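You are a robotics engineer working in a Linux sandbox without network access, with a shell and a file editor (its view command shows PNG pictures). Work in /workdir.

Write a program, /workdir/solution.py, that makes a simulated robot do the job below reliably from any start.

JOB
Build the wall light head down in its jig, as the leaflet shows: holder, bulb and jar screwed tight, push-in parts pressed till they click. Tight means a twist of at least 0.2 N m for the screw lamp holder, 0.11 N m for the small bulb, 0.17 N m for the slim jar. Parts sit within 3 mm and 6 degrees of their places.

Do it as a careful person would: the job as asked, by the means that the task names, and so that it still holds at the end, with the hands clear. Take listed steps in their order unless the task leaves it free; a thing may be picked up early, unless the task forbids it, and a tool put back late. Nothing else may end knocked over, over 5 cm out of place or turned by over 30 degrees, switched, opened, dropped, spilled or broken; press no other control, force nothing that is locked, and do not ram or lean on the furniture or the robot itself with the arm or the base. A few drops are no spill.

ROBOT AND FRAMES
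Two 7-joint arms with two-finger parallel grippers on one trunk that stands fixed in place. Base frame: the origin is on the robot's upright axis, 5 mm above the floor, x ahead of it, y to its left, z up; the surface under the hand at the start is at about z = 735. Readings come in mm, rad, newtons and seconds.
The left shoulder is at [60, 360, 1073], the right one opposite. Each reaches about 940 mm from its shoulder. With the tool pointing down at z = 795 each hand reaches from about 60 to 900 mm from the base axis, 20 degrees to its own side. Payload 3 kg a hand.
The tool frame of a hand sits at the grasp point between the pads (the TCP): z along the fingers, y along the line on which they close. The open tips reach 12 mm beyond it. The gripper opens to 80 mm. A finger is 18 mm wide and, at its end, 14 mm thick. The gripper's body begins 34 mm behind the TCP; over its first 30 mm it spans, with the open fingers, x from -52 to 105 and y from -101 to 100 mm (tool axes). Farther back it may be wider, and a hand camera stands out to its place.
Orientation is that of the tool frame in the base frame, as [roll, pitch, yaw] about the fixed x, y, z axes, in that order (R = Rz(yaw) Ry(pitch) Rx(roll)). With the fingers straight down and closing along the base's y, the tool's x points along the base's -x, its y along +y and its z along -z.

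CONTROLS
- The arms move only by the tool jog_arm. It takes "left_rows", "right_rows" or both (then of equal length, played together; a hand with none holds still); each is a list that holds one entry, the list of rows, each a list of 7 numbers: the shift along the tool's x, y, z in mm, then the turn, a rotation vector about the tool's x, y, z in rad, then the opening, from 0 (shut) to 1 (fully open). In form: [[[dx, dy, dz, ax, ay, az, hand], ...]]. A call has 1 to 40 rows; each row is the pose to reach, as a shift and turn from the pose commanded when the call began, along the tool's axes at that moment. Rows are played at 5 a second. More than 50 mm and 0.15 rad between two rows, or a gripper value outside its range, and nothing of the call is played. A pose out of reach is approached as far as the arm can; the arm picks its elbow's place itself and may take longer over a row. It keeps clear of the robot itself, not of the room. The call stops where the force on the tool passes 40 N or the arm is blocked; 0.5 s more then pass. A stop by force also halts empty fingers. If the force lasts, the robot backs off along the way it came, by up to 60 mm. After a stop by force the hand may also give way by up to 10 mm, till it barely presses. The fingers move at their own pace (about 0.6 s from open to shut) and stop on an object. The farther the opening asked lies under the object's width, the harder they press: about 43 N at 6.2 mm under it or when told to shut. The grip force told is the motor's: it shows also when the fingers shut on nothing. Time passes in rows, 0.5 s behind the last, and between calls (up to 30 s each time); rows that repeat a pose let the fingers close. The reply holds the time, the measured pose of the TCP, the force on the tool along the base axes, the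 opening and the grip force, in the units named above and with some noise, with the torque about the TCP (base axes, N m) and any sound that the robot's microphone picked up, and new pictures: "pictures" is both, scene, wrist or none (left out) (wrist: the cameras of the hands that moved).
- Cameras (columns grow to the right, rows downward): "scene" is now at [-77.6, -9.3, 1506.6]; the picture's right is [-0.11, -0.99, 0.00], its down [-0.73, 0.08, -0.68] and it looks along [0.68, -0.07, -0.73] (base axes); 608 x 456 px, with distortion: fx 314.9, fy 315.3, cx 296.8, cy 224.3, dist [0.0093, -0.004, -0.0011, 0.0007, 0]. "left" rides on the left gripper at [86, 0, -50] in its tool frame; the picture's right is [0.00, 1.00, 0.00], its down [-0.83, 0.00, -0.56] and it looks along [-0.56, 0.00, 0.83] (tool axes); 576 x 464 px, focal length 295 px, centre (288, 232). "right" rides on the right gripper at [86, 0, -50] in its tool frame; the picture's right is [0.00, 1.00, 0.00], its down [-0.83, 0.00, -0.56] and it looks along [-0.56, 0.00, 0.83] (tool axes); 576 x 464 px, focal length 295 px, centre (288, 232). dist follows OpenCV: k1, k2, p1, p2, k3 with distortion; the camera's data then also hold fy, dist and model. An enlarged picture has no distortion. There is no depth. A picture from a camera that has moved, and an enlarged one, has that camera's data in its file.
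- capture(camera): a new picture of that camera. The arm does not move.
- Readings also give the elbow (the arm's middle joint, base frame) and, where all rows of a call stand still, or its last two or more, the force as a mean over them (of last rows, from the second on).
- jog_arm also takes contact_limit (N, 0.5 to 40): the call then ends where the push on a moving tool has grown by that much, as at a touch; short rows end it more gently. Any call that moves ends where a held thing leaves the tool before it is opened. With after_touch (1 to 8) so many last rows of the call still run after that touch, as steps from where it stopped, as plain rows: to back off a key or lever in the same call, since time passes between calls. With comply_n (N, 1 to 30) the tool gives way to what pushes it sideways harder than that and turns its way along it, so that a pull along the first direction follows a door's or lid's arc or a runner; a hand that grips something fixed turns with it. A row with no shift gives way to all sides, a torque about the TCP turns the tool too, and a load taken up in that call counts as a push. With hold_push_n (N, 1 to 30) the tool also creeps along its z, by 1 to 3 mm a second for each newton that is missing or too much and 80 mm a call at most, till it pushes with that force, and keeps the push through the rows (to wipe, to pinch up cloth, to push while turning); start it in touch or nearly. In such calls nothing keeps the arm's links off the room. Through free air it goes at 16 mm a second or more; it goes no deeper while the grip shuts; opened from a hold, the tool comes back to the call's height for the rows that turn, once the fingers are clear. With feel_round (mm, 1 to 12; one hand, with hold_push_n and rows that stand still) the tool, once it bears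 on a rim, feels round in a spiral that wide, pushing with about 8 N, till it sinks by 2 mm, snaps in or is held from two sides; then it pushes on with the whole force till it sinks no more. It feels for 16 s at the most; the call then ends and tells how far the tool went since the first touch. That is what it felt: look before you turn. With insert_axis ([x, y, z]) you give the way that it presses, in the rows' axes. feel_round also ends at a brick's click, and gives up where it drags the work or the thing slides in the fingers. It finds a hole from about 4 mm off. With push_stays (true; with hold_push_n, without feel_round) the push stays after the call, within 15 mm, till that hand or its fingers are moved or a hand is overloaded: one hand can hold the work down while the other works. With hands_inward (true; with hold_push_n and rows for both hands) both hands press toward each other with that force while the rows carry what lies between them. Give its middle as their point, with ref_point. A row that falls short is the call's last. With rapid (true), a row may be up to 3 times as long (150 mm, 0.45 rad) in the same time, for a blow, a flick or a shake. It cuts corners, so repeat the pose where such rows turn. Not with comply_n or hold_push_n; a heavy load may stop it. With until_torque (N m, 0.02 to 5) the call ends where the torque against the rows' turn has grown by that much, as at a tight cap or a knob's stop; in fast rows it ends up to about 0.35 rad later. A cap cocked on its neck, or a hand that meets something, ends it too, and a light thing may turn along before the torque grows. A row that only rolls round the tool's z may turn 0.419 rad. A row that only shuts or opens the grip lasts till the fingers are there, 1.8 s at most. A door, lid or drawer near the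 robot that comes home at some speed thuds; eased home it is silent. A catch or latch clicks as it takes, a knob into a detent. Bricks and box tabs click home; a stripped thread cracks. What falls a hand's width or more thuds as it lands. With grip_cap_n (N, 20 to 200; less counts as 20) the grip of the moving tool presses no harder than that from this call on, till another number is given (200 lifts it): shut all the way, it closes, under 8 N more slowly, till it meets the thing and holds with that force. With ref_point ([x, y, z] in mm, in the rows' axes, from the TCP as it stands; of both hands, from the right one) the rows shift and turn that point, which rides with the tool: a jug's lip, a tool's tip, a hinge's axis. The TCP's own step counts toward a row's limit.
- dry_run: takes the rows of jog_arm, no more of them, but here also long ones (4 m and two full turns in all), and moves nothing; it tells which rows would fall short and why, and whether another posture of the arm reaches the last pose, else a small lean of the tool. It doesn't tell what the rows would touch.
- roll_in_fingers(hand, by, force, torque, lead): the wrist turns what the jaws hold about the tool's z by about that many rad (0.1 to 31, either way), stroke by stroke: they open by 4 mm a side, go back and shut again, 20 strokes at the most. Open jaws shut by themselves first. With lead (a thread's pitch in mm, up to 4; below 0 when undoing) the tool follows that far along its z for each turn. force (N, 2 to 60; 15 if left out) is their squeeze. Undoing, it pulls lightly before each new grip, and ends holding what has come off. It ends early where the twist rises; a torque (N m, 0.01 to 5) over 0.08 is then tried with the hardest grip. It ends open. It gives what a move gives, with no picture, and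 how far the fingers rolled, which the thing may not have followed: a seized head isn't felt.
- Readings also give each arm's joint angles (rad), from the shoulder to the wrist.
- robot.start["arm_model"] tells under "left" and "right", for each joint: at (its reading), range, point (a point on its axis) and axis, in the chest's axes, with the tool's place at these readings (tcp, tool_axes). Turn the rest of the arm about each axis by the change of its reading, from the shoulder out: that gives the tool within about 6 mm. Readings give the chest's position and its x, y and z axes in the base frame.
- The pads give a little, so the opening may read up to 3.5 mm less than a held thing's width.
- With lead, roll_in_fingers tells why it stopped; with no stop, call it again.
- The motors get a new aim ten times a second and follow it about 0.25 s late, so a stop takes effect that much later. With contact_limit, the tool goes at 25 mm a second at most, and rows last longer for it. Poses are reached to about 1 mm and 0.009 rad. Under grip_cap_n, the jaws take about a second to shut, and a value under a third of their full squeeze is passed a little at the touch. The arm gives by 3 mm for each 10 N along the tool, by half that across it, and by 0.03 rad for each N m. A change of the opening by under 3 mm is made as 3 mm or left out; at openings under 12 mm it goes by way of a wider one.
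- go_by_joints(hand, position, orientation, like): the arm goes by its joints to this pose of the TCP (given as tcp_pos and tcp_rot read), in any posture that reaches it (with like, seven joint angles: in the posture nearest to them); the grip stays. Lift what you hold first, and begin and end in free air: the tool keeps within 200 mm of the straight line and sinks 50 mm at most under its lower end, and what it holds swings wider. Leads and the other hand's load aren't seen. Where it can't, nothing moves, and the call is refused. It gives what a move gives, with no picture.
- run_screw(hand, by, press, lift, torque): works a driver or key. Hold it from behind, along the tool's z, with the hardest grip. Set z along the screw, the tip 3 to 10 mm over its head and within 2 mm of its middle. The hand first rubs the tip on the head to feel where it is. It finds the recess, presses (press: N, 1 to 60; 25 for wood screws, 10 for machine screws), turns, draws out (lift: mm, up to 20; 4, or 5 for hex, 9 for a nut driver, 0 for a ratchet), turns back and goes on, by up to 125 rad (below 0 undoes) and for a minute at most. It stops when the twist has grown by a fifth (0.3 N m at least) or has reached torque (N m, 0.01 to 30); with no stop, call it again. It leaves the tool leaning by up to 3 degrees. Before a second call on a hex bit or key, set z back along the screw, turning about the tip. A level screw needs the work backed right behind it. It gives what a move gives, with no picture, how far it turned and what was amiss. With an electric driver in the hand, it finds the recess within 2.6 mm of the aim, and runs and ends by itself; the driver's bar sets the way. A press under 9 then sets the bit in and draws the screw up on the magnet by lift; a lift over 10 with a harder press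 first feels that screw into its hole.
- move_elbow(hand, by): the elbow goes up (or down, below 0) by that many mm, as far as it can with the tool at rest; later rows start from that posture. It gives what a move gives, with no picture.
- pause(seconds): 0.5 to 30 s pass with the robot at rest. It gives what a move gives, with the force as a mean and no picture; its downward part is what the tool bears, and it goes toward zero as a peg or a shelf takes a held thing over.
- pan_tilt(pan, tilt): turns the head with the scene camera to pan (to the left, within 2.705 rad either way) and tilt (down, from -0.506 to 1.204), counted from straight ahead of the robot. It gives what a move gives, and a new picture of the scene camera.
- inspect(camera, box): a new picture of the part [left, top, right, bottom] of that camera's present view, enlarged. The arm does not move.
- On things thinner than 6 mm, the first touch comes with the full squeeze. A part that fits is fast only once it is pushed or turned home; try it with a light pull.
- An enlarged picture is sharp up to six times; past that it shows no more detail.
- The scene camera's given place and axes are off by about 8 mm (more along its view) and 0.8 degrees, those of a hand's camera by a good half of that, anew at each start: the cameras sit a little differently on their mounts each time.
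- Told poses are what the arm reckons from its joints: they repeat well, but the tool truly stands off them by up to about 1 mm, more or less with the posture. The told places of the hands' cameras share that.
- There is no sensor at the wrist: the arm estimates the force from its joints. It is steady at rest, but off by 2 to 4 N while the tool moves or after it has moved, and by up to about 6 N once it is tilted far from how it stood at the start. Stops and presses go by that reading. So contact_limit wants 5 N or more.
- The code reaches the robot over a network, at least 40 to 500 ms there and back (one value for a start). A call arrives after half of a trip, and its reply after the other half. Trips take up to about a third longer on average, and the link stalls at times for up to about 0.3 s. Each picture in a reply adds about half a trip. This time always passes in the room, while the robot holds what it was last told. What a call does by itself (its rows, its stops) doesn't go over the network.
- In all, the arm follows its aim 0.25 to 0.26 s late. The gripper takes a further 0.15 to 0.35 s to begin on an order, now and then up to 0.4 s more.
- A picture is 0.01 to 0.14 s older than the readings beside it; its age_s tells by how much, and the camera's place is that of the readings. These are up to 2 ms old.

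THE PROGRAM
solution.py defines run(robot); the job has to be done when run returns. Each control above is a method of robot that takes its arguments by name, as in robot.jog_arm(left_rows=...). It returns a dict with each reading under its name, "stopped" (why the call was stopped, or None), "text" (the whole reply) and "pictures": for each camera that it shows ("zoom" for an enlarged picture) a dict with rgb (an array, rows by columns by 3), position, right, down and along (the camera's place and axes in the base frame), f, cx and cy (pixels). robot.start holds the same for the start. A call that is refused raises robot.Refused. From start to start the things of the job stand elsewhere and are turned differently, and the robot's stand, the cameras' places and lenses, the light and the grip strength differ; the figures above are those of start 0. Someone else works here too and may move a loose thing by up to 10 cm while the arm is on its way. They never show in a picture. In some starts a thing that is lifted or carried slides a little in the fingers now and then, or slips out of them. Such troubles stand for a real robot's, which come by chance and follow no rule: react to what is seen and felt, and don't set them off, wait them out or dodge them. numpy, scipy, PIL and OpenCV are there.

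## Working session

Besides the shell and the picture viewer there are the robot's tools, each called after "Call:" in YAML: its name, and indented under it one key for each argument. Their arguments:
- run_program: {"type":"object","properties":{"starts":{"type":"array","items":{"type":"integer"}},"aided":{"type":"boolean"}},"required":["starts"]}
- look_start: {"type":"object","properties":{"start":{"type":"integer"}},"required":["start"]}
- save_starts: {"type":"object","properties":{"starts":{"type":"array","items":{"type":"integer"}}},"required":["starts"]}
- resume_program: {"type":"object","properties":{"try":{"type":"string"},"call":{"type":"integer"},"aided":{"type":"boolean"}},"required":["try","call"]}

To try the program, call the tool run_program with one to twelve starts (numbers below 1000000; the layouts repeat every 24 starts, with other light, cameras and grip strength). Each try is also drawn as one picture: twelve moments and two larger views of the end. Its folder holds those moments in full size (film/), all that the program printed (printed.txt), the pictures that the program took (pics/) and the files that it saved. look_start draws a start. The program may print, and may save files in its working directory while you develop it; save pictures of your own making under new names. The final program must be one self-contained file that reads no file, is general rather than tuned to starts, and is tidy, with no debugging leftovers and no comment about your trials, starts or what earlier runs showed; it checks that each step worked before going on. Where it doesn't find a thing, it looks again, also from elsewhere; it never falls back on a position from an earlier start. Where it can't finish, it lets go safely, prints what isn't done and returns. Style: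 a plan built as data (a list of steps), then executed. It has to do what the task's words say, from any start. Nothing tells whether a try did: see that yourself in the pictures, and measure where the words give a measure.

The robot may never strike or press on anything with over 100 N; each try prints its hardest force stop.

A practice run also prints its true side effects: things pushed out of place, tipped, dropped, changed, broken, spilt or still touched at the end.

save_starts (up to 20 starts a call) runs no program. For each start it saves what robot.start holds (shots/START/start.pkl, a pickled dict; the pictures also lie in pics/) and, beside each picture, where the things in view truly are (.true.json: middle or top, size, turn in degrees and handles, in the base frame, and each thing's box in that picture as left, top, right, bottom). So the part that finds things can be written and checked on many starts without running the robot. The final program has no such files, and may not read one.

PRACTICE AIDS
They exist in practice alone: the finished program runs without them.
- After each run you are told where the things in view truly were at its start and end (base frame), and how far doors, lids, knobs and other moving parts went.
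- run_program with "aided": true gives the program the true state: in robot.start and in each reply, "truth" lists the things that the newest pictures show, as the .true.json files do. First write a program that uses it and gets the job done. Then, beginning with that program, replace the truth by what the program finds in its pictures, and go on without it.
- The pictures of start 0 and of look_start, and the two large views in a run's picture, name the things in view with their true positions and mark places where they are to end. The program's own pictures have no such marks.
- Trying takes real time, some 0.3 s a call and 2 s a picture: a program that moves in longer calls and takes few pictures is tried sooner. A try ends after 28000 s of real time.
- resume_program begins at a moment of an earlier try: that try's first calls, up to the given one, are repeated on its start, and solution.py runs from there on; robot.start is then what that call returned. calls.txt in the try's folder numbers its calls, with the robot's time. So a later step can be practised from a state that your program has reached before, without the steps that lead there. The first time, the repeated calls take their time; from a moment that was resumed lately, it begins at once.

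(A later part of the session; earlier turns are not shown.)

Call:
run_program:
  starts: [138,139,140,141,142,143,144,145]

```text
start 138: the program ran to its end; ended at 2127 s after 1332 calls; force stops 0; side effects: none; picture: runs/046_start138/film.png
truly, at the start (base frame, mm): lamp jig middle [671.0, -67.0, 780.0], turned -116.0 degrees; cone hood middle [761.0, 313.0, 815.0], turned -98.0 degrees; centring disc middle [790.0, 133.0, 750.0], turned -100.0 degrees; centring disc middle [648.0, 182.0, 750.0], turned -98.0 degrees; spacer tube middle [668.0, 297.0, 762.0], turned -61.0 degrees; drilled lid middle [640.0, 358.0, 748.0], turned -98.0 degrees; sealing sleeve middle [542.0, 285.0, 751.0], turned 16.0 degrees; bracket pipe middle [779.0, -312.0, 795.0], turned -55.0 degrees; wall plate middle [611.0, -430.0, 790.0], turned -95.0 degrees; screw lamp holder middle [544.0, 374.0, 754.0], turned -92.0 degrees; small bulb middle [520.0, 172.0, 756.0], turned 123.0 degrees; slim jar middle [751.0, -466.0, 766.0], turned -156.0 degrees; trim collar middle [621.0, -254.0, 753.0], turned -95.0 degrees; lever connector middle [463.0, -348.0, 741.0], turned 168.0 degrees; lever connector middle [509.0, -191.0, 747.0], turned 81.0 degrees; bracket cover middle [622.0, -360.0, 760.0], turned -95.0 degrees
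truly, at the end (base frame, mm): lamp jig middle [671.0, -67.0, 780.0], turned -116.0 degrees; cone hood middle [675.0, -58.0, 824.0], turned -117.0 degrees; centring disc middle [675.0, -58.0, 875.0], turned -120.0 degrees; centring disc middle [676.0, -58.0, 811.0], turned -128.0 degrees; spacer tube middle [675.0, -57.0, 843.0], turned 170.0 degrees; drilled lid middle [675.0, -58.0, 893.0], turned -137.0 degrees; sealing sleeve middle [675.0, -58.0, 899.0], turned 67.0 degrees; bracket pipe middle [665.0, -79.0, 856.0], turned -115.0 degrees; wall plate middle [640.0, -133.0, 851.0], turned -115.0 degrees; screw lamp holder middle [675.0, -58.0, 907.0], turned 47.0 degrees; small bulb middle [675.0, -58.0, 937.0], turned 50.0 degrees; slim jar middle [675.0, -58.0, 936.0], turned 16.0 degrees; trim collar middle [675.0, -58.0, 917.0], turned -79.0 degrees; lever connector middle [633.0, -113.0, 840.0], turned 65.0 degrees; lever connector middle [660.0, -126.0, 840.0], turned 64.0 degrees; bracket cover middle [646.0, -121.0, 855.0], turned -115.0 degrees
The wall light is built.
step 16 t 2127 cpu 487 MB 420

start 139: the program ran to its end; ended at 1816 s after 1221 calls; force stops 0; side effects: none; picture: runs/046_start139/film.png
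truly, at the start (base frame, mm): lamp jig middle [506.0, 75.0, 794.0], turned -24.0 degrees; cone hood middle [575.0, 421.0, 829.0], turned -85.0 degrees; centring disc middle [696.0, 296.0, 760.0], turned -135.0 degrees; centring disc middle [509.0, 279.0, 764.0], turned -171.0 degrees; spacer tube middle [598.0, 335.0, 776.0], turned -132.0 degrees; drilled lid middle [446.0, 437.0, 762.0], turned -85.0 degrees; sealing sleeve middle [375.0, 372.0, 765.0], turned 73.0 degrees; bracket pipe middle [769.0, -195.0, 800.0], turned -78.0 degrees; wall plate middle [558.0, -360.0, 804.0], turned -81.0 degrees; screw lamp holder middle [388.0, 290.0, 768.0], turned 73.0 degrees; small bulb middle [409.0, 201.0, 764.0], turned -39.0 degrees; slim jar middle [678.0, -357.0, 780.0], turned 70.0 degrees; trim collar middle [526.0, -186.0, 767.0], turned -81.0 degrees; lever connector middle [416.0, -123.0, 755.0], turned 104.0 degrees; lever connector middle [458.0, -263.0, 761.0], turned -86.0 degrees; bracket cover middle [552.0, -290.0, 774.0], turned -81.0 degrees
truly, at the end (base frame, mm): lamp jig middle [506.0, 75.0, 794.0], turned -24.0 degrees; cone hood middle [497.0, 79.0, 838.0], turned -115.0 degrees; centring disc middle [497.0, 79.0, 825.0], turned -166.0 degrees; centring disc middle [497.0, 78.0, 889.0], turned 158.0 degrees; spacer tube middle [498.0, 78.0, 857.0], turned -151.0 degrees; bracket pipe middle [519.0, 69.0, 870.0], turned -23.0 degrees; wall plate middle [574.0, 46.0, 865.0], turned -23.0 degrees; slim jar middle [497.0, 79.0, 950.0], turned 41.0 degrees; trim collar middle [498.0, 78.0, 931.0], turned -65.0 degrees; bracket cover middle [561.0, 51.0, 869.0], turned -23.0 degrees; cable bush middle [556.0, 39.0, 892.0], turned -80.0 degrees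; lamp body board middle [562.0, -260.0, 760.0], turned -81.0 degrees; lamp stack board middle [499.0, 352.0, 770.0], turned -84.0 degrees
The wall light is built.
step 16 t 1816 cpu 456 MB 418

start 140: the program ran to its end; ended at 2178 s after 1319 calls; force stops 0; side effects: none; picture: runs/046_start140/film.png
truly, at the start (base frame, mm): lamp jig middle [627.0, 118.0, 783.0], turned -86.0 degrees; cone hood middle [676.0, 477.0, 818.0], turned -90.0 degrees; centring disc middle [721.0, 332.0, 753.0], turned 66.0 degrees; centring disc middle [598.0, 305.0, 753.0], turned -173.0 degrees; spacer tube middle [578.0, 411.0, 765.0], turned -87.0 degrees; drilled lid middle [549.0, 505.0, 750.0], turned -90.0 degrees; sealing sleeve middle [461.0, 452.0, 754.0], turned -115.0 degrees; bracket pipe middle [785.0, -95.0, 797.0], turned 67.0 degrees; wall plate middle [615.0, -277.0, 793.0], turned -86.0 degrees; screw lamp holder middle [483.0, 531.0, 756.0], turned -114.0 degrees; small bulb middle [434.0, 308.0, 753.0], turned -174.0 degrees; slim jar middle [784.0, -237.0, 768.0], turned 61.0 degrees; trim collar middle [598.0, -102.0, 755.0], turned -86.0 degrees; lever connector middle [499.0, -87.0, 760.0], turned -86.0 degrees; lever connector middle [457.0, -139.0, 746.0], turned -176.0 degrees; bracket cover middle [615.0, -207.0, 763.0], turned -86.0 degrees
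truly, at the end (base frame, mm): lamp jig middle [627.0, 118.0, 783.0], turned -86.0 degrees; cone hood middle [627.0, 128.0, 827.0], turned -87.0 degrees; centring disc middle [627.0, 128.0, 814.0], turned 45.0 degrees; centring disc middle [626.0, 128.0, 878.0], turned 160.0 degrees; spacer tube middle [626.0, 128.0, 846.0], turned -92.0 degrees; drilled lid middle [626.0, 128.0, 895.0], turned -141.0 degrees; bracket pipe middle [629.0, 104.0, 859.0], turned -85.0 degrees; wall plate middle [633.0, 45.0, 853.0], turned -85.0 degrees; slim jar middle [627.0, 128.0, 938.0], turned 59.0 degrees; trim collar middle [627.0, 128.0, 919.0], turned -100.0 degrees; bracket cover middle [632.0, 59.0, 858.0], turned -85.0 degrees; cable bush middle [618.0, 58.0, 881.0], turned 61.0 degrees; locking peg middle [652.0, 50.0, 871.0], turned 83.0 degrees; lamp stack board middle [595.0, 415.0, 758.0], turned -90.0 degrees; lamp body board middle [628.0, -178.0, 748.0], turned -86.0 degrees
Trying the cover again: the cover is no longer where it was.
Trying the cover again: the cover is no longer where it was.
Trying the cover again: the cover is no longer where it was.
Trying the cover again: the cover is no longer where it was.
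The wall light is built.
step 16 t 2178 cpu 552 MB 414

start 141: the program ran to its end; ended at 2027 s after 1230 calls; force stops 0; side effects: none; picture: runs/046_start141/film.png
truly, at the start (base frame, mm): lamp jig middle [653.0, -46.0, 782.0], turned -174.0 degrees; cone hood middle [764.0, 356.0, 817.0], turned -96.0 degrees; centring disc middle [817.0, 142.0, 750.0], turned -144.0 degrees; centring disc middle [656.0, 221.0, 752.0], turned -96.0 degrees; spacer tube middle [562.0, 378.0, 764.0], turned 126.0 degrees; drilled lid middle [638.0, 452.0, 747.0], turned -84.0 degrees; sealing sleeve middle [584.0, 313.0, 753.0], turned -43.0 degrees; bracket pipe middle [802.0, -282.0, 795.0], turned -4.0 degrees; wall plate middle [589.0, -381.0, 792.0], turned -96.0 degrees; screw lamp holder middle [528.0, 258.0, 756.0], turned -85.0 degrees; small bulb middle [523.0, 194.0, 757.0], turned -159.0 degrees; slim jar middle [719.0, -385.0, 790.0], turned -96.0 degrees; trim collar middle [601.0, -205.0, 755.0], turned -96.0 degrees; lever connector middle [531.0, -284.0, 749.0], turned -40.0 degrees; lever connector middle [471.0, -208.0, 749.0], turned -166.0 degrees; bracket cover middle [460.0, -396.0, 758.0], turned -23.0 degrees
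truly, at the end (base frame, mm): lamp jig middle [653.0, -46.0, 782.0], turned -174.0 degrees; cone hood middle [663.0, -45.0, 826.0], turned -174.0 degrees; centring disc middle [663.0, -45.0, 877.0], turned -141.0 degrees; centring disc middle [663.0, -45.0, 813.0], turned -117.0 degrees; spacer tube middle [663.0, -45.0, 845.0], turned 43.0 degrees; drilled lid middle [663.0, -45.0, 895.0], turned -87.0 degrees; sealing sleeve middle [664.0, -45.0, 901.0], turned -54.0 degrees; bracket pipe middle [639.0, -48.0, 858.0], turned -173.0 degrees; wall plate middle [580.0, -55.0, 853.0], turned -173.0 degrees; screw lamp holder middle [663.0, -45.0, 909.0], turned 18.0 degrees; small bulb middle [663.0, -45.0, 939.0], turned 70.0 degrees; slim jar middle [663.0, -45.0, 938.0], turned 8.0 degrees; trim collar middle [662.0, -45.0, 919.0], turned -60.0 degrees; lever connector middle [597.0, -68.0, 842.0], turned 7.0 degrees; lever connector middle [593.0, -39.0, 842.0], turned 7.0 degrees; bracket cover middle [594.0, -54.0, 857.0], turned -173.0 degrees
The wall light is built.
step 16 t 2026 cpu 445 MB 423

start 142: the program ran to its end; ended at 1869 s after 1415 calls; force stops 0; side effects: none; picture: runs/046_start142/film.png
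truly, at the start (base frame, mm): lamp jig middle [586.0, 5.0, 796.0], turned 61.0 degrees; cone hood middle [632.0, 368.0, 831.0], turned -90.0 degrees; centring disc middle [630.0, 234.0, 766.0], turned -19.0 degrees; centring disc middle [517.0, 237.0, 766.0], turned -2.0 degrees; spacer tube middle [540.0, 332.0, 778.0], turned 151.0 degrees; drilled lid middle [466.0, 438.0, 763.0], turned 27.0 degrees; sealing sleeve middle [415.0, 286.0, 767.0], turned 146.0 degrees; bracket pipe middle [740.0, -258.0, 808.0], turned -90.0 degrees; wall plate middle [545.0, -372.0, 806.0], turned -87.0 degrees; screw lamp holder middle [383.0, 431.0, 766.0], turned -137.0 degrees; small bulb middle [390.0, 119.0, 761.0], turned 38.0 degrees; slim jar middle [679.0, -383.0, 782.0], turned 148.0 degrees; trim collar middle [531.0, -197.0, 768.0], turned -87.0 degrees; lever connector middle [620.0, -269.0, 763.0], turned -57.0 degrees; lever connector middle [431.0, -387.0, 763.0], turned -43.0 degrees; bracket cover middle [547.0, -302.0, 776.0], turned -87.0 degrees
truly, at the end (base frame, mm): lamp jig middle [586.0, 5.0, 796.0], turned 61.0 degrees; cone hood middle [581.0, -4.0, 840.0], turned -119.0 degrees; centring disc middle [582.0, -4.0, 827.0], turned -30.0 degrees; centring disc middle [581.0, -4.0, 891.0], turned -10.0 degrees; spacer tube middle [581.0, -4.0, 859.0], turned 123.0 degrees; drilled lid middle [581.0, -4.0, 908.0], turned 4.0 degrees; sealing sleeve middle [582.0, -3.0, 915.0], turned 104.0 degrees; bracket pipe middle [593.0, 17.0, 872.0], turned 62.0 degrees; wall plate middle [621.0, 70.0, 866.0], turned 62.0 degrees; screw lamp holder middle [581.0, -3.0, 922.0], turned 9.0 degrees; small bulb middle [581.0, -3.0, 953.0], turned 149.0 degrees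; slim jar middle [912.0, -698.0, 773.0], turned 125.0 degrees; trim collar middle [531.0, -197.0, 768.0], turned -87.0 degrees; lever connector middle [600.0, 63.0, 856.0], turned -117.0 degrees; bracket cover middle [614.0, 58.0, 871.0], turned 62.0 degrees; cable bush middle [626.0, 51.0, 894.0], turned -142.0 degrees
Trying the grommet again: the grommet slipped out of the right hand.
Trying the jar again: the jar slipped out of the right hand.
Stopped: the jar was not found. Not done: jar, collar.
step 15 t 1869 cpu 517 MB 453

start 143: the program ran to its end; ended at 1984 s after 1299 calls; force stops 0; side effects: none; picture: runs/046_start143/film.png
truly, at the start (base frame, mm): lamp jig middle [549.0, -83.0, 797.0], turned 167.0 degrees; cone hood middle [613.0, 254.0, 832.0], turned -93.0 degrees; centring disc middle [700.0, 90.0, 764.0], turned 93.0 degrees; centring disc middle [562.0, 105.0, 767.0], turned -162.0 degrees; spacer tube middle [474.0, 187.0, 779.0], turned 122.0 degrees; drilled lid middle [466.0, 302.0, 765.0], turned 178.0 degrees; sealing sleeve middle [380.0, 226.0, 768.0], turned -44.0 degrees; bracket pipe middle [591.0, -380.0, 812.0], turned -85.0 degrees; wall plate middle [431.0, -490.0, 807.0], turned -95.0 degrees; screw lamp holder middle [386.0, 327.0, 771.0], turned 34.0 degrees; small bulb middle [403.0, 152.0, 772.0], turned -78.0 degrees; slim jar middle [561.0, -492.0, 805.0], turned -95.0 degrees; trim collar middle [441.0, -313.0, 770.0], turned -95.0 degrees; lever connector middle [305.0, -257.0, 761.0], turned 175.0 degrees; lever connector middle [381.0, -411.0, 764.0], turned -27.0 degrees; bracket cover middle [470.0, -443.0, 777.0], turned 82.0 degrees
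truly, at the end (base frame, mm): lamp jig middle [549.0, -83.0, 797.0], turned 167.0 degrees; cone hood middle [559.0, -86.0, 841.0], turned -103.0 degrees; centring disc middle [559.0, -86.0, 892.0], turned 71.0 degrees; centring disc middle [559.0, -85.0, 828.0], turned -176.0 degrees; bracket pipe middle [536.0, -80.0, 873.0], turned 168.0 degrees; wall plate middle [477.0, -68.0, 868.0], turned 168.0 degrees; slim jar middle [558.0, -86.0, 953.0], turned 33.0 degrees; trim collar middle [559.0, -85.0, 934.0], turned -36.0 degrees; bracket cover middle [491.0, -71.0, 872.0], turned 168.0 degrees; cable bush middle [494.0, -57.0, 895.0], turned -19.0 degrees; locking peg middle [476.0, -87.0, 885.0], turned 111.0 degrees; lamp body board middle [459.0, -393.0, 763.0], turned -95.0 degrees; lamp stack board middle [527.0, 197.0, 773.0], turned -93.0 degrees
The wall light is built.
step 16 t 1984 cpu 439 MB 415

start 144: the program ran to its end; ended at 1836 s after 1256 calls; force stops 0; side effects: none; picture: runs/046_start144/film.png
truly, at the start (base frame, mm): lamp jig middle [643.0, 19.0, 781.0], turned 43.0 degrees; cone hood middle [739.0, 346.0, 816.0], turned -89.0 degrees; centring disc middle [839.0, 170.0, 748.0], turned -51.0 degrees; centring disc middle [648.0, 199.0, 751.0], turned -89.0 degrees; spacer tube middle [580.0, 285.0, 763.0], turned -149.0 degrees; drilled lid middle [611.0, 372.0, 749.0], turned -89.0 degrees; sealing sleeve middle [536.0, 353.0, 752.0], turned -69.0 degrees; bracket pipe middle [831.0, -289.0, 796.0], turned 39.0 degrees; wall plate middle [653.0, -406.0, 791.0], turned -89.0 degrees; screw lamp holder middle [533.0, 405.0, 755.0], turned -160.0 degrees; small bulb middle [510.0, 221.0, 756.0],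 turned 107.0 degrees; slim jar middle [845.0, -430.0, 763.0], turned 56.0 degrees; trim collar middle [644.0, -230.0, 754.0], turned -89.0 degrees; lever connector middle [547.0, -210.0, 758.0], turned -89.0 degrees; lever connector middle [522.0, -429.0, 748.0], turned 153.0 degrees; bracket cover middle [656.0, -336.0, 761.0], turned -89.0 degrees
truly, at the end (base frame, mm): lamp jig middle [643.0, 19.0, 781.0], turned 43.0 degrees; cone hood middle [636.0, 12.0, 825.0], turned -138.0 degrees; centring disc middle [636.0, 12.0, 876.0], turned -101.0 degrees; centring disc middle [635.0, 12.0, 812.0], turned -102.0 degrees; spacer tube middle [635.0, 12.0, 844.0], turned 129.0 degrees; drilled lid middle [635.0, 12.0, 894.0], turned -98.0 degrees; sealing sleeve middle [637.0, 12.0, 900.0], turned -75.0 degrees; bracket pipe middle [653.0, 28.0, 857.0], turned 43.0 degrees; wall plate middle [697.0, 69.0, 852.0], turned 43.0 degrees; screw lamp holder middle [636.0, 12.0, 908.0], turned 59.0 degrees; small bulb middle [636.0, 12.0, 938.0], turned -125.0 degrees; slim jar middle [636.0, 12.0, 937.0], turned 6.0 degrees; trim collar middle [636.0, 12.0, 918.0], turned 11.0 degrees; bracket cover middle [686.0, 59.0, 856.0], turned 43.0 degrees; cable bush middle [695.0, 49.0, 879.0], turned 70.0 degrees; locking peg middle [681.0, 80.0, 869.0], turned 29.0 degrees
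Trying the lid again: the lid is no longer where it was.
The wall light is built.
step 16 t 1836 cpu 410 MB 412

start 145: the program ran to its end; ended at 2206 s after 1253 calls; force stops 0; side effects: none; picture: runs/046_start145/film.png
truly, at the start (base frame, mm): lamp jig middle [569.0, -40.0, 785.0], turned -88.0 degrees; cone hood middle [618.0, 319.0, 820.0], turned -88.0 degrees; centring disc middle [721.0, 188.0, 751.0], turned -133.0 degrees; centring disc middle [578.0, 170.0, 755.0], turned 68.0 degrees; spacer tube middle [432.0, 214.0, 767.0], turned 78.0 degrees; drilled lid middle [454.0, 381.0, 752.0], turned 72.0 degrees; sealing sleeve middle [423.0, 255.0, 756.0], turned -88.0 degrees; bracket pipe middle [669.0, -275.0, 800.0], turned -176.0 degrees; wall plate middle [557.0, -455.0, 795.0], turned -87.0 degrees; screw lamp holder middle [367.0, 331.0, 754.0], turned -116.0 degrees; small bulb middle [420.0, 51.0, 751.0], turned 88.0 degrees; slim jar middle [413.0, -480.0, 768.0], turned 125.0 degrees; trim collar middle [695.0, -453.0, 757.0], turned -179.0 degrees; lever connector middle [560.0, -271.0, 752.0], turned -11.0 degrees; lever connector middle [482.0, -214.0, 748.0], turned 93.0 degrees; bracket cover middle [559.0, -342.0, 765.0], turned 12.0 degrees
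truly, at the end (base frame, mm): lamp jig middle [569.0, -40.0, 785.0], turned -88.0 degrees; cone hood middle [569.0, -29.0, 829.0], turned -89.0 degrees; centring disc middle [569.0, -30.0, 880.0], turned -164.0 degrees; centring disc middle [569.0, -29.0, 816.0], turned 45.0 degrees; bracket pipe middle [570.0, -53.0, 861.0], turned -87.0 degrees; wall plate middle [572.0, -113.0, 855.0], turned -87.0 degrees; slim jar middle [569.0, -30.0, 940.0], turned 27.0 degrees; trim collar middle [569.0, -30.0, 921.0], turned -113.0 degrees; lever connector middle [557.0, -98.0, 845.0], turned 93.0 degrees; bracket cover middle [572.0, -99.0, 860.0], turned -87.0 degrees; cable bush middle [558.0, -99.0, 883.0], turned -125.0 degrees; locking peg middle [591.0, -109.0, 873.0], turned -87.0 degrees; lamp body board middle [571.0, -355.0, 750.0], turned -87.0 degrees; lamp stack board middle [540.0, 255.0, 760.0], turned -88.0 degrees
The wall light is built.
step 16 t 2205 cpu 436 MB 401
```

```bash
cd /workdir && ls && wc -l src/*.py && cat mk.sh && ls runs | tail -20
```

```text
dev
ed.py
final_a.py
lg
mk.sh
pics
rd
runs
shots
solution.py
src
start0
tools_truth.py
tr
tx
v
   107 src/00_head.py
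   241 src/10_shape.py
    88 src/20_parts.py
    26 src/25_plan.py
   189 src/30_fit.py
   215 src/35_search.py
    72 src/40_kin.py
   253 src/50_arm.py
   171 src/60_bench.py
   174 src/70_hands.py
   314 src/80_grasp.py
   460 src/90_build.py
  2310 total
#!/bin/bash
# mk.sh [LAST] [try step]  -> dev solution.py ; mk.sh final -> clean
cd /workdir
cat src/*.py > solution.py
[ "$1" = final ] && exit
echo "SAVE = True; SKIP = ${SKIP:-0}; LAST = ${1:-99}; RESUME = $([ -n "$2" ] && echo "('$2', $3)" || echo None)" >> solution.py
cat dev/hook.py >> solution.py
[ -n "$2" ] && python3 -c "import pickle;print('call',pickle.load(open('runs/$2/state$3.pkl','rb'))['calls'])"
python3 -c "import solution" && python3 -m pyflakes solution.py 2>/dev/null
true
041_start120
042_start120
043_start120
044_start120
045_start126
045_start130
045_start131
045_start132
045_start133
045_start135
045_start136
045_start137
046_start138
046_start139
046_start140
046_start141
046_start142
046_start143
046_start144
046_start145
```

```bash
cd /workdir && cat src/90_build.py
```

```text
# ---------------------------------------------------------------- building

OTHER_POSTURE = leeway(0.7, 0.002)
UNMOVED, UNTURNED, SLID = leeway(0.3, 0.015), leeway(2, 0.015), leeway(4, 0.12)  # a part in the fingers
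IN_SEAT, IN_CATCH = leeway(2, 0.05, 4, 0.03), leeway(2, 0.02, 4, 0.008)  # a part in the stack
SEEN, CLEARLY_SEEN = 0.4, 0.55
NUDGES = [UPRIGHT] + [pose(1.2 * outward(bearing, 0)) for bearing in ALL_ROUND[::4]]
TWISTS = [turn(angle * DEG * Z) for angle in sorted(range(-40, 50, 5), key=abs) if angle]


def ball_round(thing):
    return thing.middle, thing.shape.radius + 12


class Builder:
    """Carries out the steps of the plan."""

    def __init__(self, robot):
        self.rig, self.bench = Rig(robot), Bench()
        self.hands = Hands(self.rig, self.bench)
        self.origin = None  # where the part in hand was taken from
        self.tidied = pose()  # where the jig stood when room was last made round it

    def home(self, step):
        """Where the part of a step is to end: on its host, and turned as the jig is unless the host sets that."""
        hosts = [thing.place for thing in self.bench.stack if thing.name == step.host]
        host = hosts[0] if hosts else self.home(next(other for other in PLAN if other.part == step.host))
        home = host @ shift(*step.at)
        return home @ turn(heading(inv(home) @ self.bench.jig.place) * Z) if step.host == "hood" else home

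    def aim(self, step, part, offset=(0, 0, 0)):
        """The pose at home, or at an offset from there, that is nearest to how the part is turned now."""
        home = self.home(step) @ shift(*offset)
        spin = heading(inv(home) @ part.place)
        return home @ turn((spin if part.shape.round else spin - wrap(spin, SYMMETRY.get(part.name, 2 * PI))) * Z)

    def planner(self, step, part, foresight=False):
        """With foresight, the planner reckons with the stack as it will stand when the step's turn comes."""
        earlier = PLAN[len(self.bench.stack) - 1:PLAN.index(step)] if foresight else []
        coming = [Thing(other.part, SHAPES[other.part], self.home(other)) for other in earlier]
        return Planner(self.hands, part, self.home(step), step, self.bench.besides(part) + coming)

    def measure(self, part, views, guesses=(), play=LOOSE, stack=()):
        """Fits a part, and the stack if given, to close-ups; returns the share of its outline found.

        The result holds for the hand that took the last view, in the posture that it had then.
        """
        others, scores = [thing for thing in self.bench.things if thing is not part], []
        free = {view.slack: SLACK if view.slack is views[-1].slack else OTHER_POSTURE for view in views}
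        if part.name == "hood":  # its small square foot shows too little of how it is turned
            play = np.append(play[:5], 0.001)
        for place in [part.place, *guesses]:
            guess = part.at(place)
            share, = fit(views, [guess], {**free, guess: play}, others, (5, 3.5, 2.5, 1.7, 1.2, 0.8))
            scores.append(((share + orange_found(views, guess)) * (1 if scores else 1.03), guess.place))
            for slack in free:
                slack.place = pose()
        part.place, free[part] = max(scores, key=lambda entry: entry[0])[1], play
        for first, thing in enumerate(stack):
            if thing.name == "jig":
                free[tuple(stack)] = leeway(1.5, 0.01, 0.7, 0.001)
            elif thing.name in ("hood", "pipe"):
                free[tuple(stack[first:])] = leeway(0.6, 0.01, 0.1, 0.003)
        share, *of_stack = fit(views, [part, *stack], free, others, (2.5, 1.7, 1.2, 0.8, 0.6))
        if 0 < max(of_stack, default=0) < SEEN:
            raise Shifted("the jig is no longer where it was")
        return share

    def study(self, part):
        """Looks at a loose part closely from three sides; tells whether it is there."""
        arm = self.hands.nearer(part.middle)
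        self.hands.park(arm.other)
        arm.opening = WIDEST
        for board in self.bench.named("left board") if part.name == "hood" else ():
            part.place = part.place @ turn(heading(inv(part.place) @ board.place) * Z)
        share = self.measure(part, self.hands.close_ups(arm, part, 3), twins(part))
        if part.name in TWO_ENDED and part.place[2, 2] < 0:
            part.place = part.place @ turn_about(part.shape.middle, PI * X)
        if part.shape.round:
            part.place = part.place @ turn(np.arctan2(part.place[2, 1], part.place[2, 0]) * Z)
        return share > SEEN

    def loose(self, name):
        return [thing for thing in self.bench.named(name) if thing not in self.bench.stack]

    def look_for(self, step, part):
        """Looks for a part round the place where it was last, and on the way to its home."""
        self.bench.things.remove(part)
        clues = self.hands.look_round(part.middle)
        hints = [self.home(step) @ shift(z=z) for z in np.linspace(0, step.entry, 4)]
        if clues:
            self.bench.find(part.name, clues, part.middle, (200, 200), True, hints)

    def look_for_jig(self):
        for arm in self.rig.arms:
            if arm.held:
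                arm.play(divide(arm.aim, shift(z=50) @ arm.aim, 12))
                self.hands.park(arm)
        clues = self.hands.look_round(self.bench.jig.middle)
        if clues:
            self.bench.find_stack(clues)

    def locate(self, step, rank):
        """A loose part for a step, freshly measured; of two, the one that ranks first."""
        surveys = 0
        for _ in range(6):
            if not self.loose(step.part) and surveys < 2:
                surveys += 1
                self.bench.map_again(self.hands.survey(), step.part)
            parts = self.loose(step.part)
            if len(parts) > 1:
                parts.sort(key=rank)
            if parts and self.study(parts[0]):
                return parts[0]
            if parts:
                self.look_for(step, parts[0])
        raise Stuck(f"the {step.part} was not found")

    def take(self, arm, part, grasp, opening, skew=UPRIGHT, views=()):
        """Closes a hand on a part, after a last look at it."""
        arm.opening = min(max(opening + 10, 45), WIDEST)
        ready = part.place @ grasp.tool @ skew @ shift(z=-READY)
        self.hands.travel(arm, ready)
        play = leeway(2, 0.05) if views else leeway(1.5, 0.03, 0.4, 0.01)
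        if self.measure(part, [*views, *arm.close_ups(ball_round(part))], play=play) < 0.8 * SEEN:
            raise Trouble(f"the {part.name} is no longer where it was")
        arm.opening, goal = min(opening, WIDEST), part.place @ grasp.tool @ skew
        arm.creep(goal @ shift(z=-24), goal[:3, 2])
        if arm.probe(goal) < 4:
            if self.rig.state["stopped"]:
                arm.line(arm.aim @ shift(z=-2))
            arm.grip(0)
            if max(grasp.width - 5, 0.8) < arm.width < grasp.width + 2.5:
                part.place = goal @ inv(grasp.tool)
                arm.held, arm.held_width = part, grasp.width
                return
            arm.grip(opening)
        arm.line(ready, 12)
        raise Trouble(f"the fingers did not close on the {part.name} as they should")

    def pick_up(self, way, part):
        arm, self.origin = way.arm, part.place
        self.take(arm, part, *way.detail)
        arm.line(shift(z=READY) @ arm.aim if part.place[2, 2] > 0.98 else arm.aim @ shift(z=-READY), 9)

    def push_aside(self, way, part):
        arm = way.arm
        arm.grip(0)
        self.hands.travel(arm, way.tool @ shift(z=-READY))
        if arm.probe(way.tool) < 4:
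            short = arm.probe(pose(way.detail) @ way.tool, force=10)
            part.place = pose(max(SHOVE - short, 0) * unit(way.detail)) @ part.place
        arm.line(pose(-4 * unit(way.detail)) @ arm.aim @ shift(z=-READY), 9)

    def let_go(self, arm, spare, back):
        """Opens the fingers a little and draws the hand back by the given shift."""
        arm.held = None
        arm.grip(max(arm.held_width + spare, arm.width))
        arm.play(divide(arm.aim, pose(back) @ arm.aim, 12))

    def measure_held(self, arm, views, stack=()):
        """Finds how a part sits in a hand; it counts as turned only where views from two sides clearly show that."""
        part, expected = arm.held, arm.held.place

        def share_with(play):
            share, part.place = self.measure(part, views, [], play), expected
            return share

        sides = {view.slack for view in views if len(view.contour(part, stack, 60)[0]) > 7}
        play = UNMOVED if len(sides) < 2 else SLID if share_with(SLID) > 1.05 * share_with(UNTURNED) else UNTURNED
        if self.measure(part, views, [], play, stack) > CLEARLY_SEEN:
            return
        middle = apply(arm.pose, 6 * Z)
        guesses = [change @ expected for axis in arm.pose[:3, :3].T for size in (-2, -1, 1, 2)
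                   for change in (turn_about(middle, 0.25 * size * axis), pose(5 * size * axis))]
        if self.measure(part, views, guesses, SLID, stack) < 0.8 * SEEN:
            part.place = expected
            raise Trouble(f"the {part.name} does not show in the hand")

    def pass_on(self, way):
        """Gives a part to the other hand, which takes it as the step needs."""
        giver, taker, part = way.arm, way.arm.other, way.arm.held
        self.hands.travel(giver, way.tool)
        taker.opening = WIDEST
        views = self.hands.close_ups(taker, part, 1, giver.close_ups(ball_round(part)))
        planned = giver.hold
        self.measure_held(giver, views)
        if np.less(gap(planned, giver.hold), (2.2, 0.06)).all():
            self.take(taker, part, way.detail, way.detail.width + 2 * min(way.detail.spare, 6), views=views)
            self.let_go(giver, 8, -60 * giver.aim[:3, 2])

    def lay_down(self, way):
        self.hands.travel(way.arm, shift(z=25) @ way.tool)
        way.arm.probe(shift(z=-1) @ way.tool, force=6)
        self.let_go(way.arm, 10, -50 * way.tool[:3, 2])

    def balls(self, part):
        foot = max(part.shape.high[:2] - part.shape.low[:2]) / 2
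        return (apply(part.place, part.shape.middle * (1, 1, 0.3)), foot + 18), (part.middle, part.shape.radius + 50)

    def line_up(self, step, arm, offset):
        """Brings the held part to an offset from its home, as both cameras show it."""
        part = arm.held
        for _ in range(4):
            views = arm.other.close_ups(*self.balls(part)) + arm.close_ups(*self.balls(part))
            self.measure_held(arm, views, self.bench.stack)
            goal = self.aim(step, part, offset)
            if np.less(gap(part.place, goal), (2.5, 0.04)).all():
                return
            short = arm.probe(goal @ arm.hold)
        if short > 4:
            raise Trouble(f"the {part.name} is blocked on its way in")

    def lower(self, step, arm, early):
        """Lowers the held part gently; where it catches, tries again close by. Tells whether it met its seat."""
        aim, height = self.aim(step, arm.held), step.entry
        deep_enough = max(step.bite, 2, early + min((step.entry - early) / 8, 2))
        for nudge in NUDGES + TWISTS * (step.part == "hood"):
            goal = aim @ nudge @ arm.hold
            arm.creep(shift(z=height + 0.5) @ goal, -Z)
            for force in (7, 9, 9, 9, 9):
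                arm.probe(shift(z=early - 0.7 if early else -3) @ goal, force)
                before, height = height, self.offset(step, arm.held)[2, 3]
                if height < deep_enough:
                    return height > -2.2 or self.rig.fastened
                if force > 7 and height > before - 0.7:
                    break
        return False

    def insert(self, way, step):
        """Lines the held part up over its home, lowers it, and fastens it if the grasp allows that."""
        arm, part, early = way.arm, way.arm.held, way.detail
        self.hands.travel(arm, pose(self.home(step)[:3, :3] @ step.via[0] + 10 * Z) @ way.tool)
        foot = part.shape.points[part.shape.points[:, 2] < 12]
        arm.other.opening = WIDEST
        self.hands.watch(arm.other, apply(part.place, np.vstack([foot, foot - 14 * Z])), [arm.eye],
                         arm.body(way.tool) + arm.body(shift(z=60) @ arm.pose))
        self.line_up(step, arm, step.via[0])
        above = arm.aim
        for offset in step.via[1:]:
            arm.probe(self.aim(step, part, offset) @ arm.hold)
            self.line_up(step, arm, offset)
        if not self.lower(step, arm, early):
            arm.line(above, 8)
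            raise Trouble(f"the {part.name} did not find its seat")
        self.bench.stack.append(part)
        arm.held = None
        if step.torque and arm.pose[2, 2] < -0.995:
            self.screw(step, arm)
        elif step.bite and not step.torque and not early:
            self.press(step, arm)
        self.let_go(arm, 4, -50 * arm.aim[:3, 2])

    def offset(self, step, part):
        return inv(self.aim(step, part)) @ part.place

    def is_within(self, step, part, height, angle):
        """Whether a part is on the way into its home, and off it by no more than that."""
        offset = self.offset(step, part)
        return norm(offset[:2, 3]) < 3.5 and abs(offset[2, 3]) < height and norm(rotvec(offset)) < angle

    def press(self, step, arm):
        """Presses ever harder till the part clicks."""
        for force in (15, 24, 33):
            if not self.rig.fastened:
                arm.probe(shift(z=-force - step.bite) @ arm.aim, force, 2)

    def roll(self, arm, **options):
        reply = self.rig.call("roll_in_fingers", hand=arm.name, **options)
        arm.opening = arm.width
        return reply.get("fingers rolled", 0)

    def screw(self, step, arm):
        """Turns a part till it is tight, with a twist well over the least one.

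        A part that is tight too soon has jammed on its thread, and is undone and started afresh.
        """
        self.hands.park(arm.other)
        rolled = 0
        for _ in range(8):
            if self.rig.fastened:
                self.roll(arm, by=-6, force=40, torque=2 * step.torque, lead=-step.lead)
                arm.grip(0)
                arm.probe(shift(z=-step.entry) @ arm.aim)
                self.rig.fastened, rolled = False, 0
            rolled += self.roll(arm, by=30, force=20, torque=1.35 * step.torque, lead=step.lead)
            if self.rig.fastened and rolled > 2.5:
                break
        self.rig.fastened &= rolled > 2.5
        above = shift(z=16) @ arm.aim
        arm.caught = all(arm.probe(above, 6) > 10 for _ in range(3))
        if arm.caught:
            raise Stuck(f"the {step.part} clings to the open {arm.name} hand")

    def screw_home(self, way, step, part):
        self.take(way.arm, part, way.detail, way.detail.width + 8)
        way.arm.held = None
        self.screw(step, way.arm)
        self.let_go(way.arm, 4, 50 * Z)

    def press_home(self, way, step):
        arm = way.arm
        arm.grip(way.detail.width)
        self.hands.travel(arm, shift(z=12) @ way.tool)
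        arm.probe(shift(z=-step.entry) @ way.tool)
        self.press(step, arm)
        arm.play(divide(arm.aim, shift(z=30) @ way.tool, 12))

    def is_home(self, step, part):
        """Looks from two sides whether a part in the stack sits where it should."""
        part.place, views = self.aim(step, part), []
        for arm in sorted(self.rig.arms, key=lambda arm: norm(arm.eye - part.middle)):
            arm.opening = WIDEST
            self.hands.watch(arm, apply(part.place, part.shape.points), [view.camera[:3, 3] for view in views])
            views += arm.close_ups(*self.balls(part))
        guesses = [part.place @ shift(z=z) for z in np.arange(6, step.entry + 6, 8)]
        clicked = self.rig.fastened and not step.torque
        share = self.measure(part, views, guesses, IN_CATCH if clicked else IN_SEAT, self.bench.stack[:-1])
        if share < 0.8 * SEEN:
            self.bench.stack.remove(part)
            raise Trouble(f"the {part.name} does not show in its place")
        seated = self.is_within(step, part, 3 if clicked else 2.2, 0.085)
        if seated and self.rig.fastened:
            part.place = self.aim(step, part)
        return seated

    def attempt(self, act, way, *details):
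        """Acts in a way, if there is one; a way that goes wrong is shunned afterwards."""
        if np.isinf(way.cost):
            return False
        try:
            act(way, *details)
        except Trouble:
            way.arm.shunned.append(way.tool)
            raise
        return True

    def put_away(self, step, arm):
        """Lays a held part on a free spot, or else back where it came from."""
        way = self.planner(step, arm.held, True).put_down(arm, Grasp(arm.hold, arm.held_width))
        return self.attempt(self.lay_down, cheapest([way, Way(200, arm, self.origin @ arm.hold, None)]))

    def advance(self, step, count):
        """Does the next thing that a step needs, after which the stack holds count things; tells when all is done."""
        arm = next((arm for arm in self.rig.arms if arm.held), None)
        if arm:
            planner, grasp = self.planner(step, arm.held), Grasp(arm.hold, arm.held_width)
            acted = (self.attempt(self.insert, planner.delivery(arm, grasp), step)
                     or self.attempt(self.pass_on, planner.hand_over(arm, grasp)) or self.put_away(step, arm))
        elif len(self.bench.stack) < count:
            part = self.locate(step, lambda part: self.planner(step, part).best_pick().cost)
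            if self.is_within(step, part, step.entry - 1, 0.15):
                self.bench.stack.append(part)
                return False
            planner = self.planner(step, part)
            acted = (self.attempt(self.pick_up, planner.best_pick(), part)
                     or self.attempt(self.push_aside, planner.shove(), part))
        else:
            part = self.bench.stack[-1]
            if self.is_home(step, part) and (self.rig.fastened or not step.bite):
                return True
            planner = self.planner(step, part)
            if step.torque:
                straight = [grasp for grasp in GRASPS[part.name] if grasp.tool[2, 2] < -0.999]
                acted = self.attempt(self.screw_home, planner.finishing(straight), step, part)
            else:
                acted = self.attempt(self.press_home, planner.finishing(PRESSES[part.name]), step)
        if not acted:
            raise Trouble(f"no hand can get at the {step.part}")
        return False

    def recover(self, step, trouble, count):
        """Looks for what has moved or fallen, and lays down a part that keeps giving trouble, to take it anew."""
        if isinstance(trouble, Shifted):
            self.look_for_jig()
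        for arm in self.rig.arms:
            if arm.held and isinstance(trouble, Dropped):
                part, arm.held = arm.held, None
                self.look_for(step, part)
            elif arm.held and count % 4 == 0:
                self.put_away(step, arm)

    def persist(self, step, advance):
        """Calls advance till it tells that all is done, and recovers from what goes wrong in between."""
        self.rig.fastened, trouble, count = False, None, 0
        for arm in self.rig.arms:
            arm.shunned = []
        for _ in range(30):
            try:
                if trouble:
                    self.recover(step, trouble, count)
                trouble = None
                self.hands.ease_arms()
                if advance():
                    return
            except MISHAPS as new:
                trouble, count = new, count + 1
                if count > 10 or isinstance(trouble, Stuck):
                    raise
                print(f"Trying the {step.part} again: {trouble}.")
        raise Stuck(f"the {step.part} does not go home")

    def carry_out(self, step):
        count = len(self.bench.stack) + 1
        self.persist(step, lambda: self.advance(step, count))

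    def is_safe(self, step, part):
        """Whether a part can wait where it is: it won't roll off an edge, and the stack won't hem it in."""
        if self.bench.teeters(part):
            return False
        return (norm((part.middle - self.bench.jig.middle)[:2]) > 170
                or self.planner(step, part, True).best_pick().cost <= self.planner(step, part).best_pick().cost + 4)

    def make_safe(self, step):
        """Does the next thing to move a part to a safe spot; tells when it is there."""
        arm = next((arm for arm in self.rig.arms if arm.held), None)
        if arm:
            return self.put_away(step, arm)
        part = self.locate(step, lambda part: self.is_safe(step, part))
        return self.is_safe(step, part) or not self.attempt(self.pick_up, self.planner(step, part).best_pick(), part)

    def look_about(self):
        """Maps the table; starts afresh where the overviews do not agree on the jig's place."""
        for needed in (0.58, 0.52, 0.45):
            clues = self.hands.survey() if self.hands.find_jig() else []
            if clues and self.bench.pin_down_jig(clues, needed):
                self.bench.map_out(clues)
                return
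        raise Stuck("the jig was not found")

    def tidy_up(self):
        """Moves the parts that cannot wait where they are, once for each place of the jig."""
        if gap(self.tidied, self.bench.jig.place)[0] < 15:
            return
        self.tidied = self.bench.jig.place
        for step in PLAN:
            if not all(self.is_safe(step, part) for part in self.loose(step.part)):
                self.persist(step, lambda: self.make_safe(step))


def run(robot):
    builder, steps = Builder(robot), list(PLAN)
    try:
        builder.look_about()
        while steps:
            builder.tidy_up()
            builder.carry_out(steps[0])
            del steps[0]
        print("The wall light is built.")
    except MISHAPS as trouble:
        print(f"Stopped: {trouble}. Not done: {', '.join(step.part for step in steps)}.")
    for arm in builder.rig.arms:
        try:
            if arm.held:
                builder.put_away(steps[0], arm)
            builder.hands.park(arm)
        except MISHAPS as trouble:
            print(f"The {arm.name} hand is not clear: {trouble}.")
```

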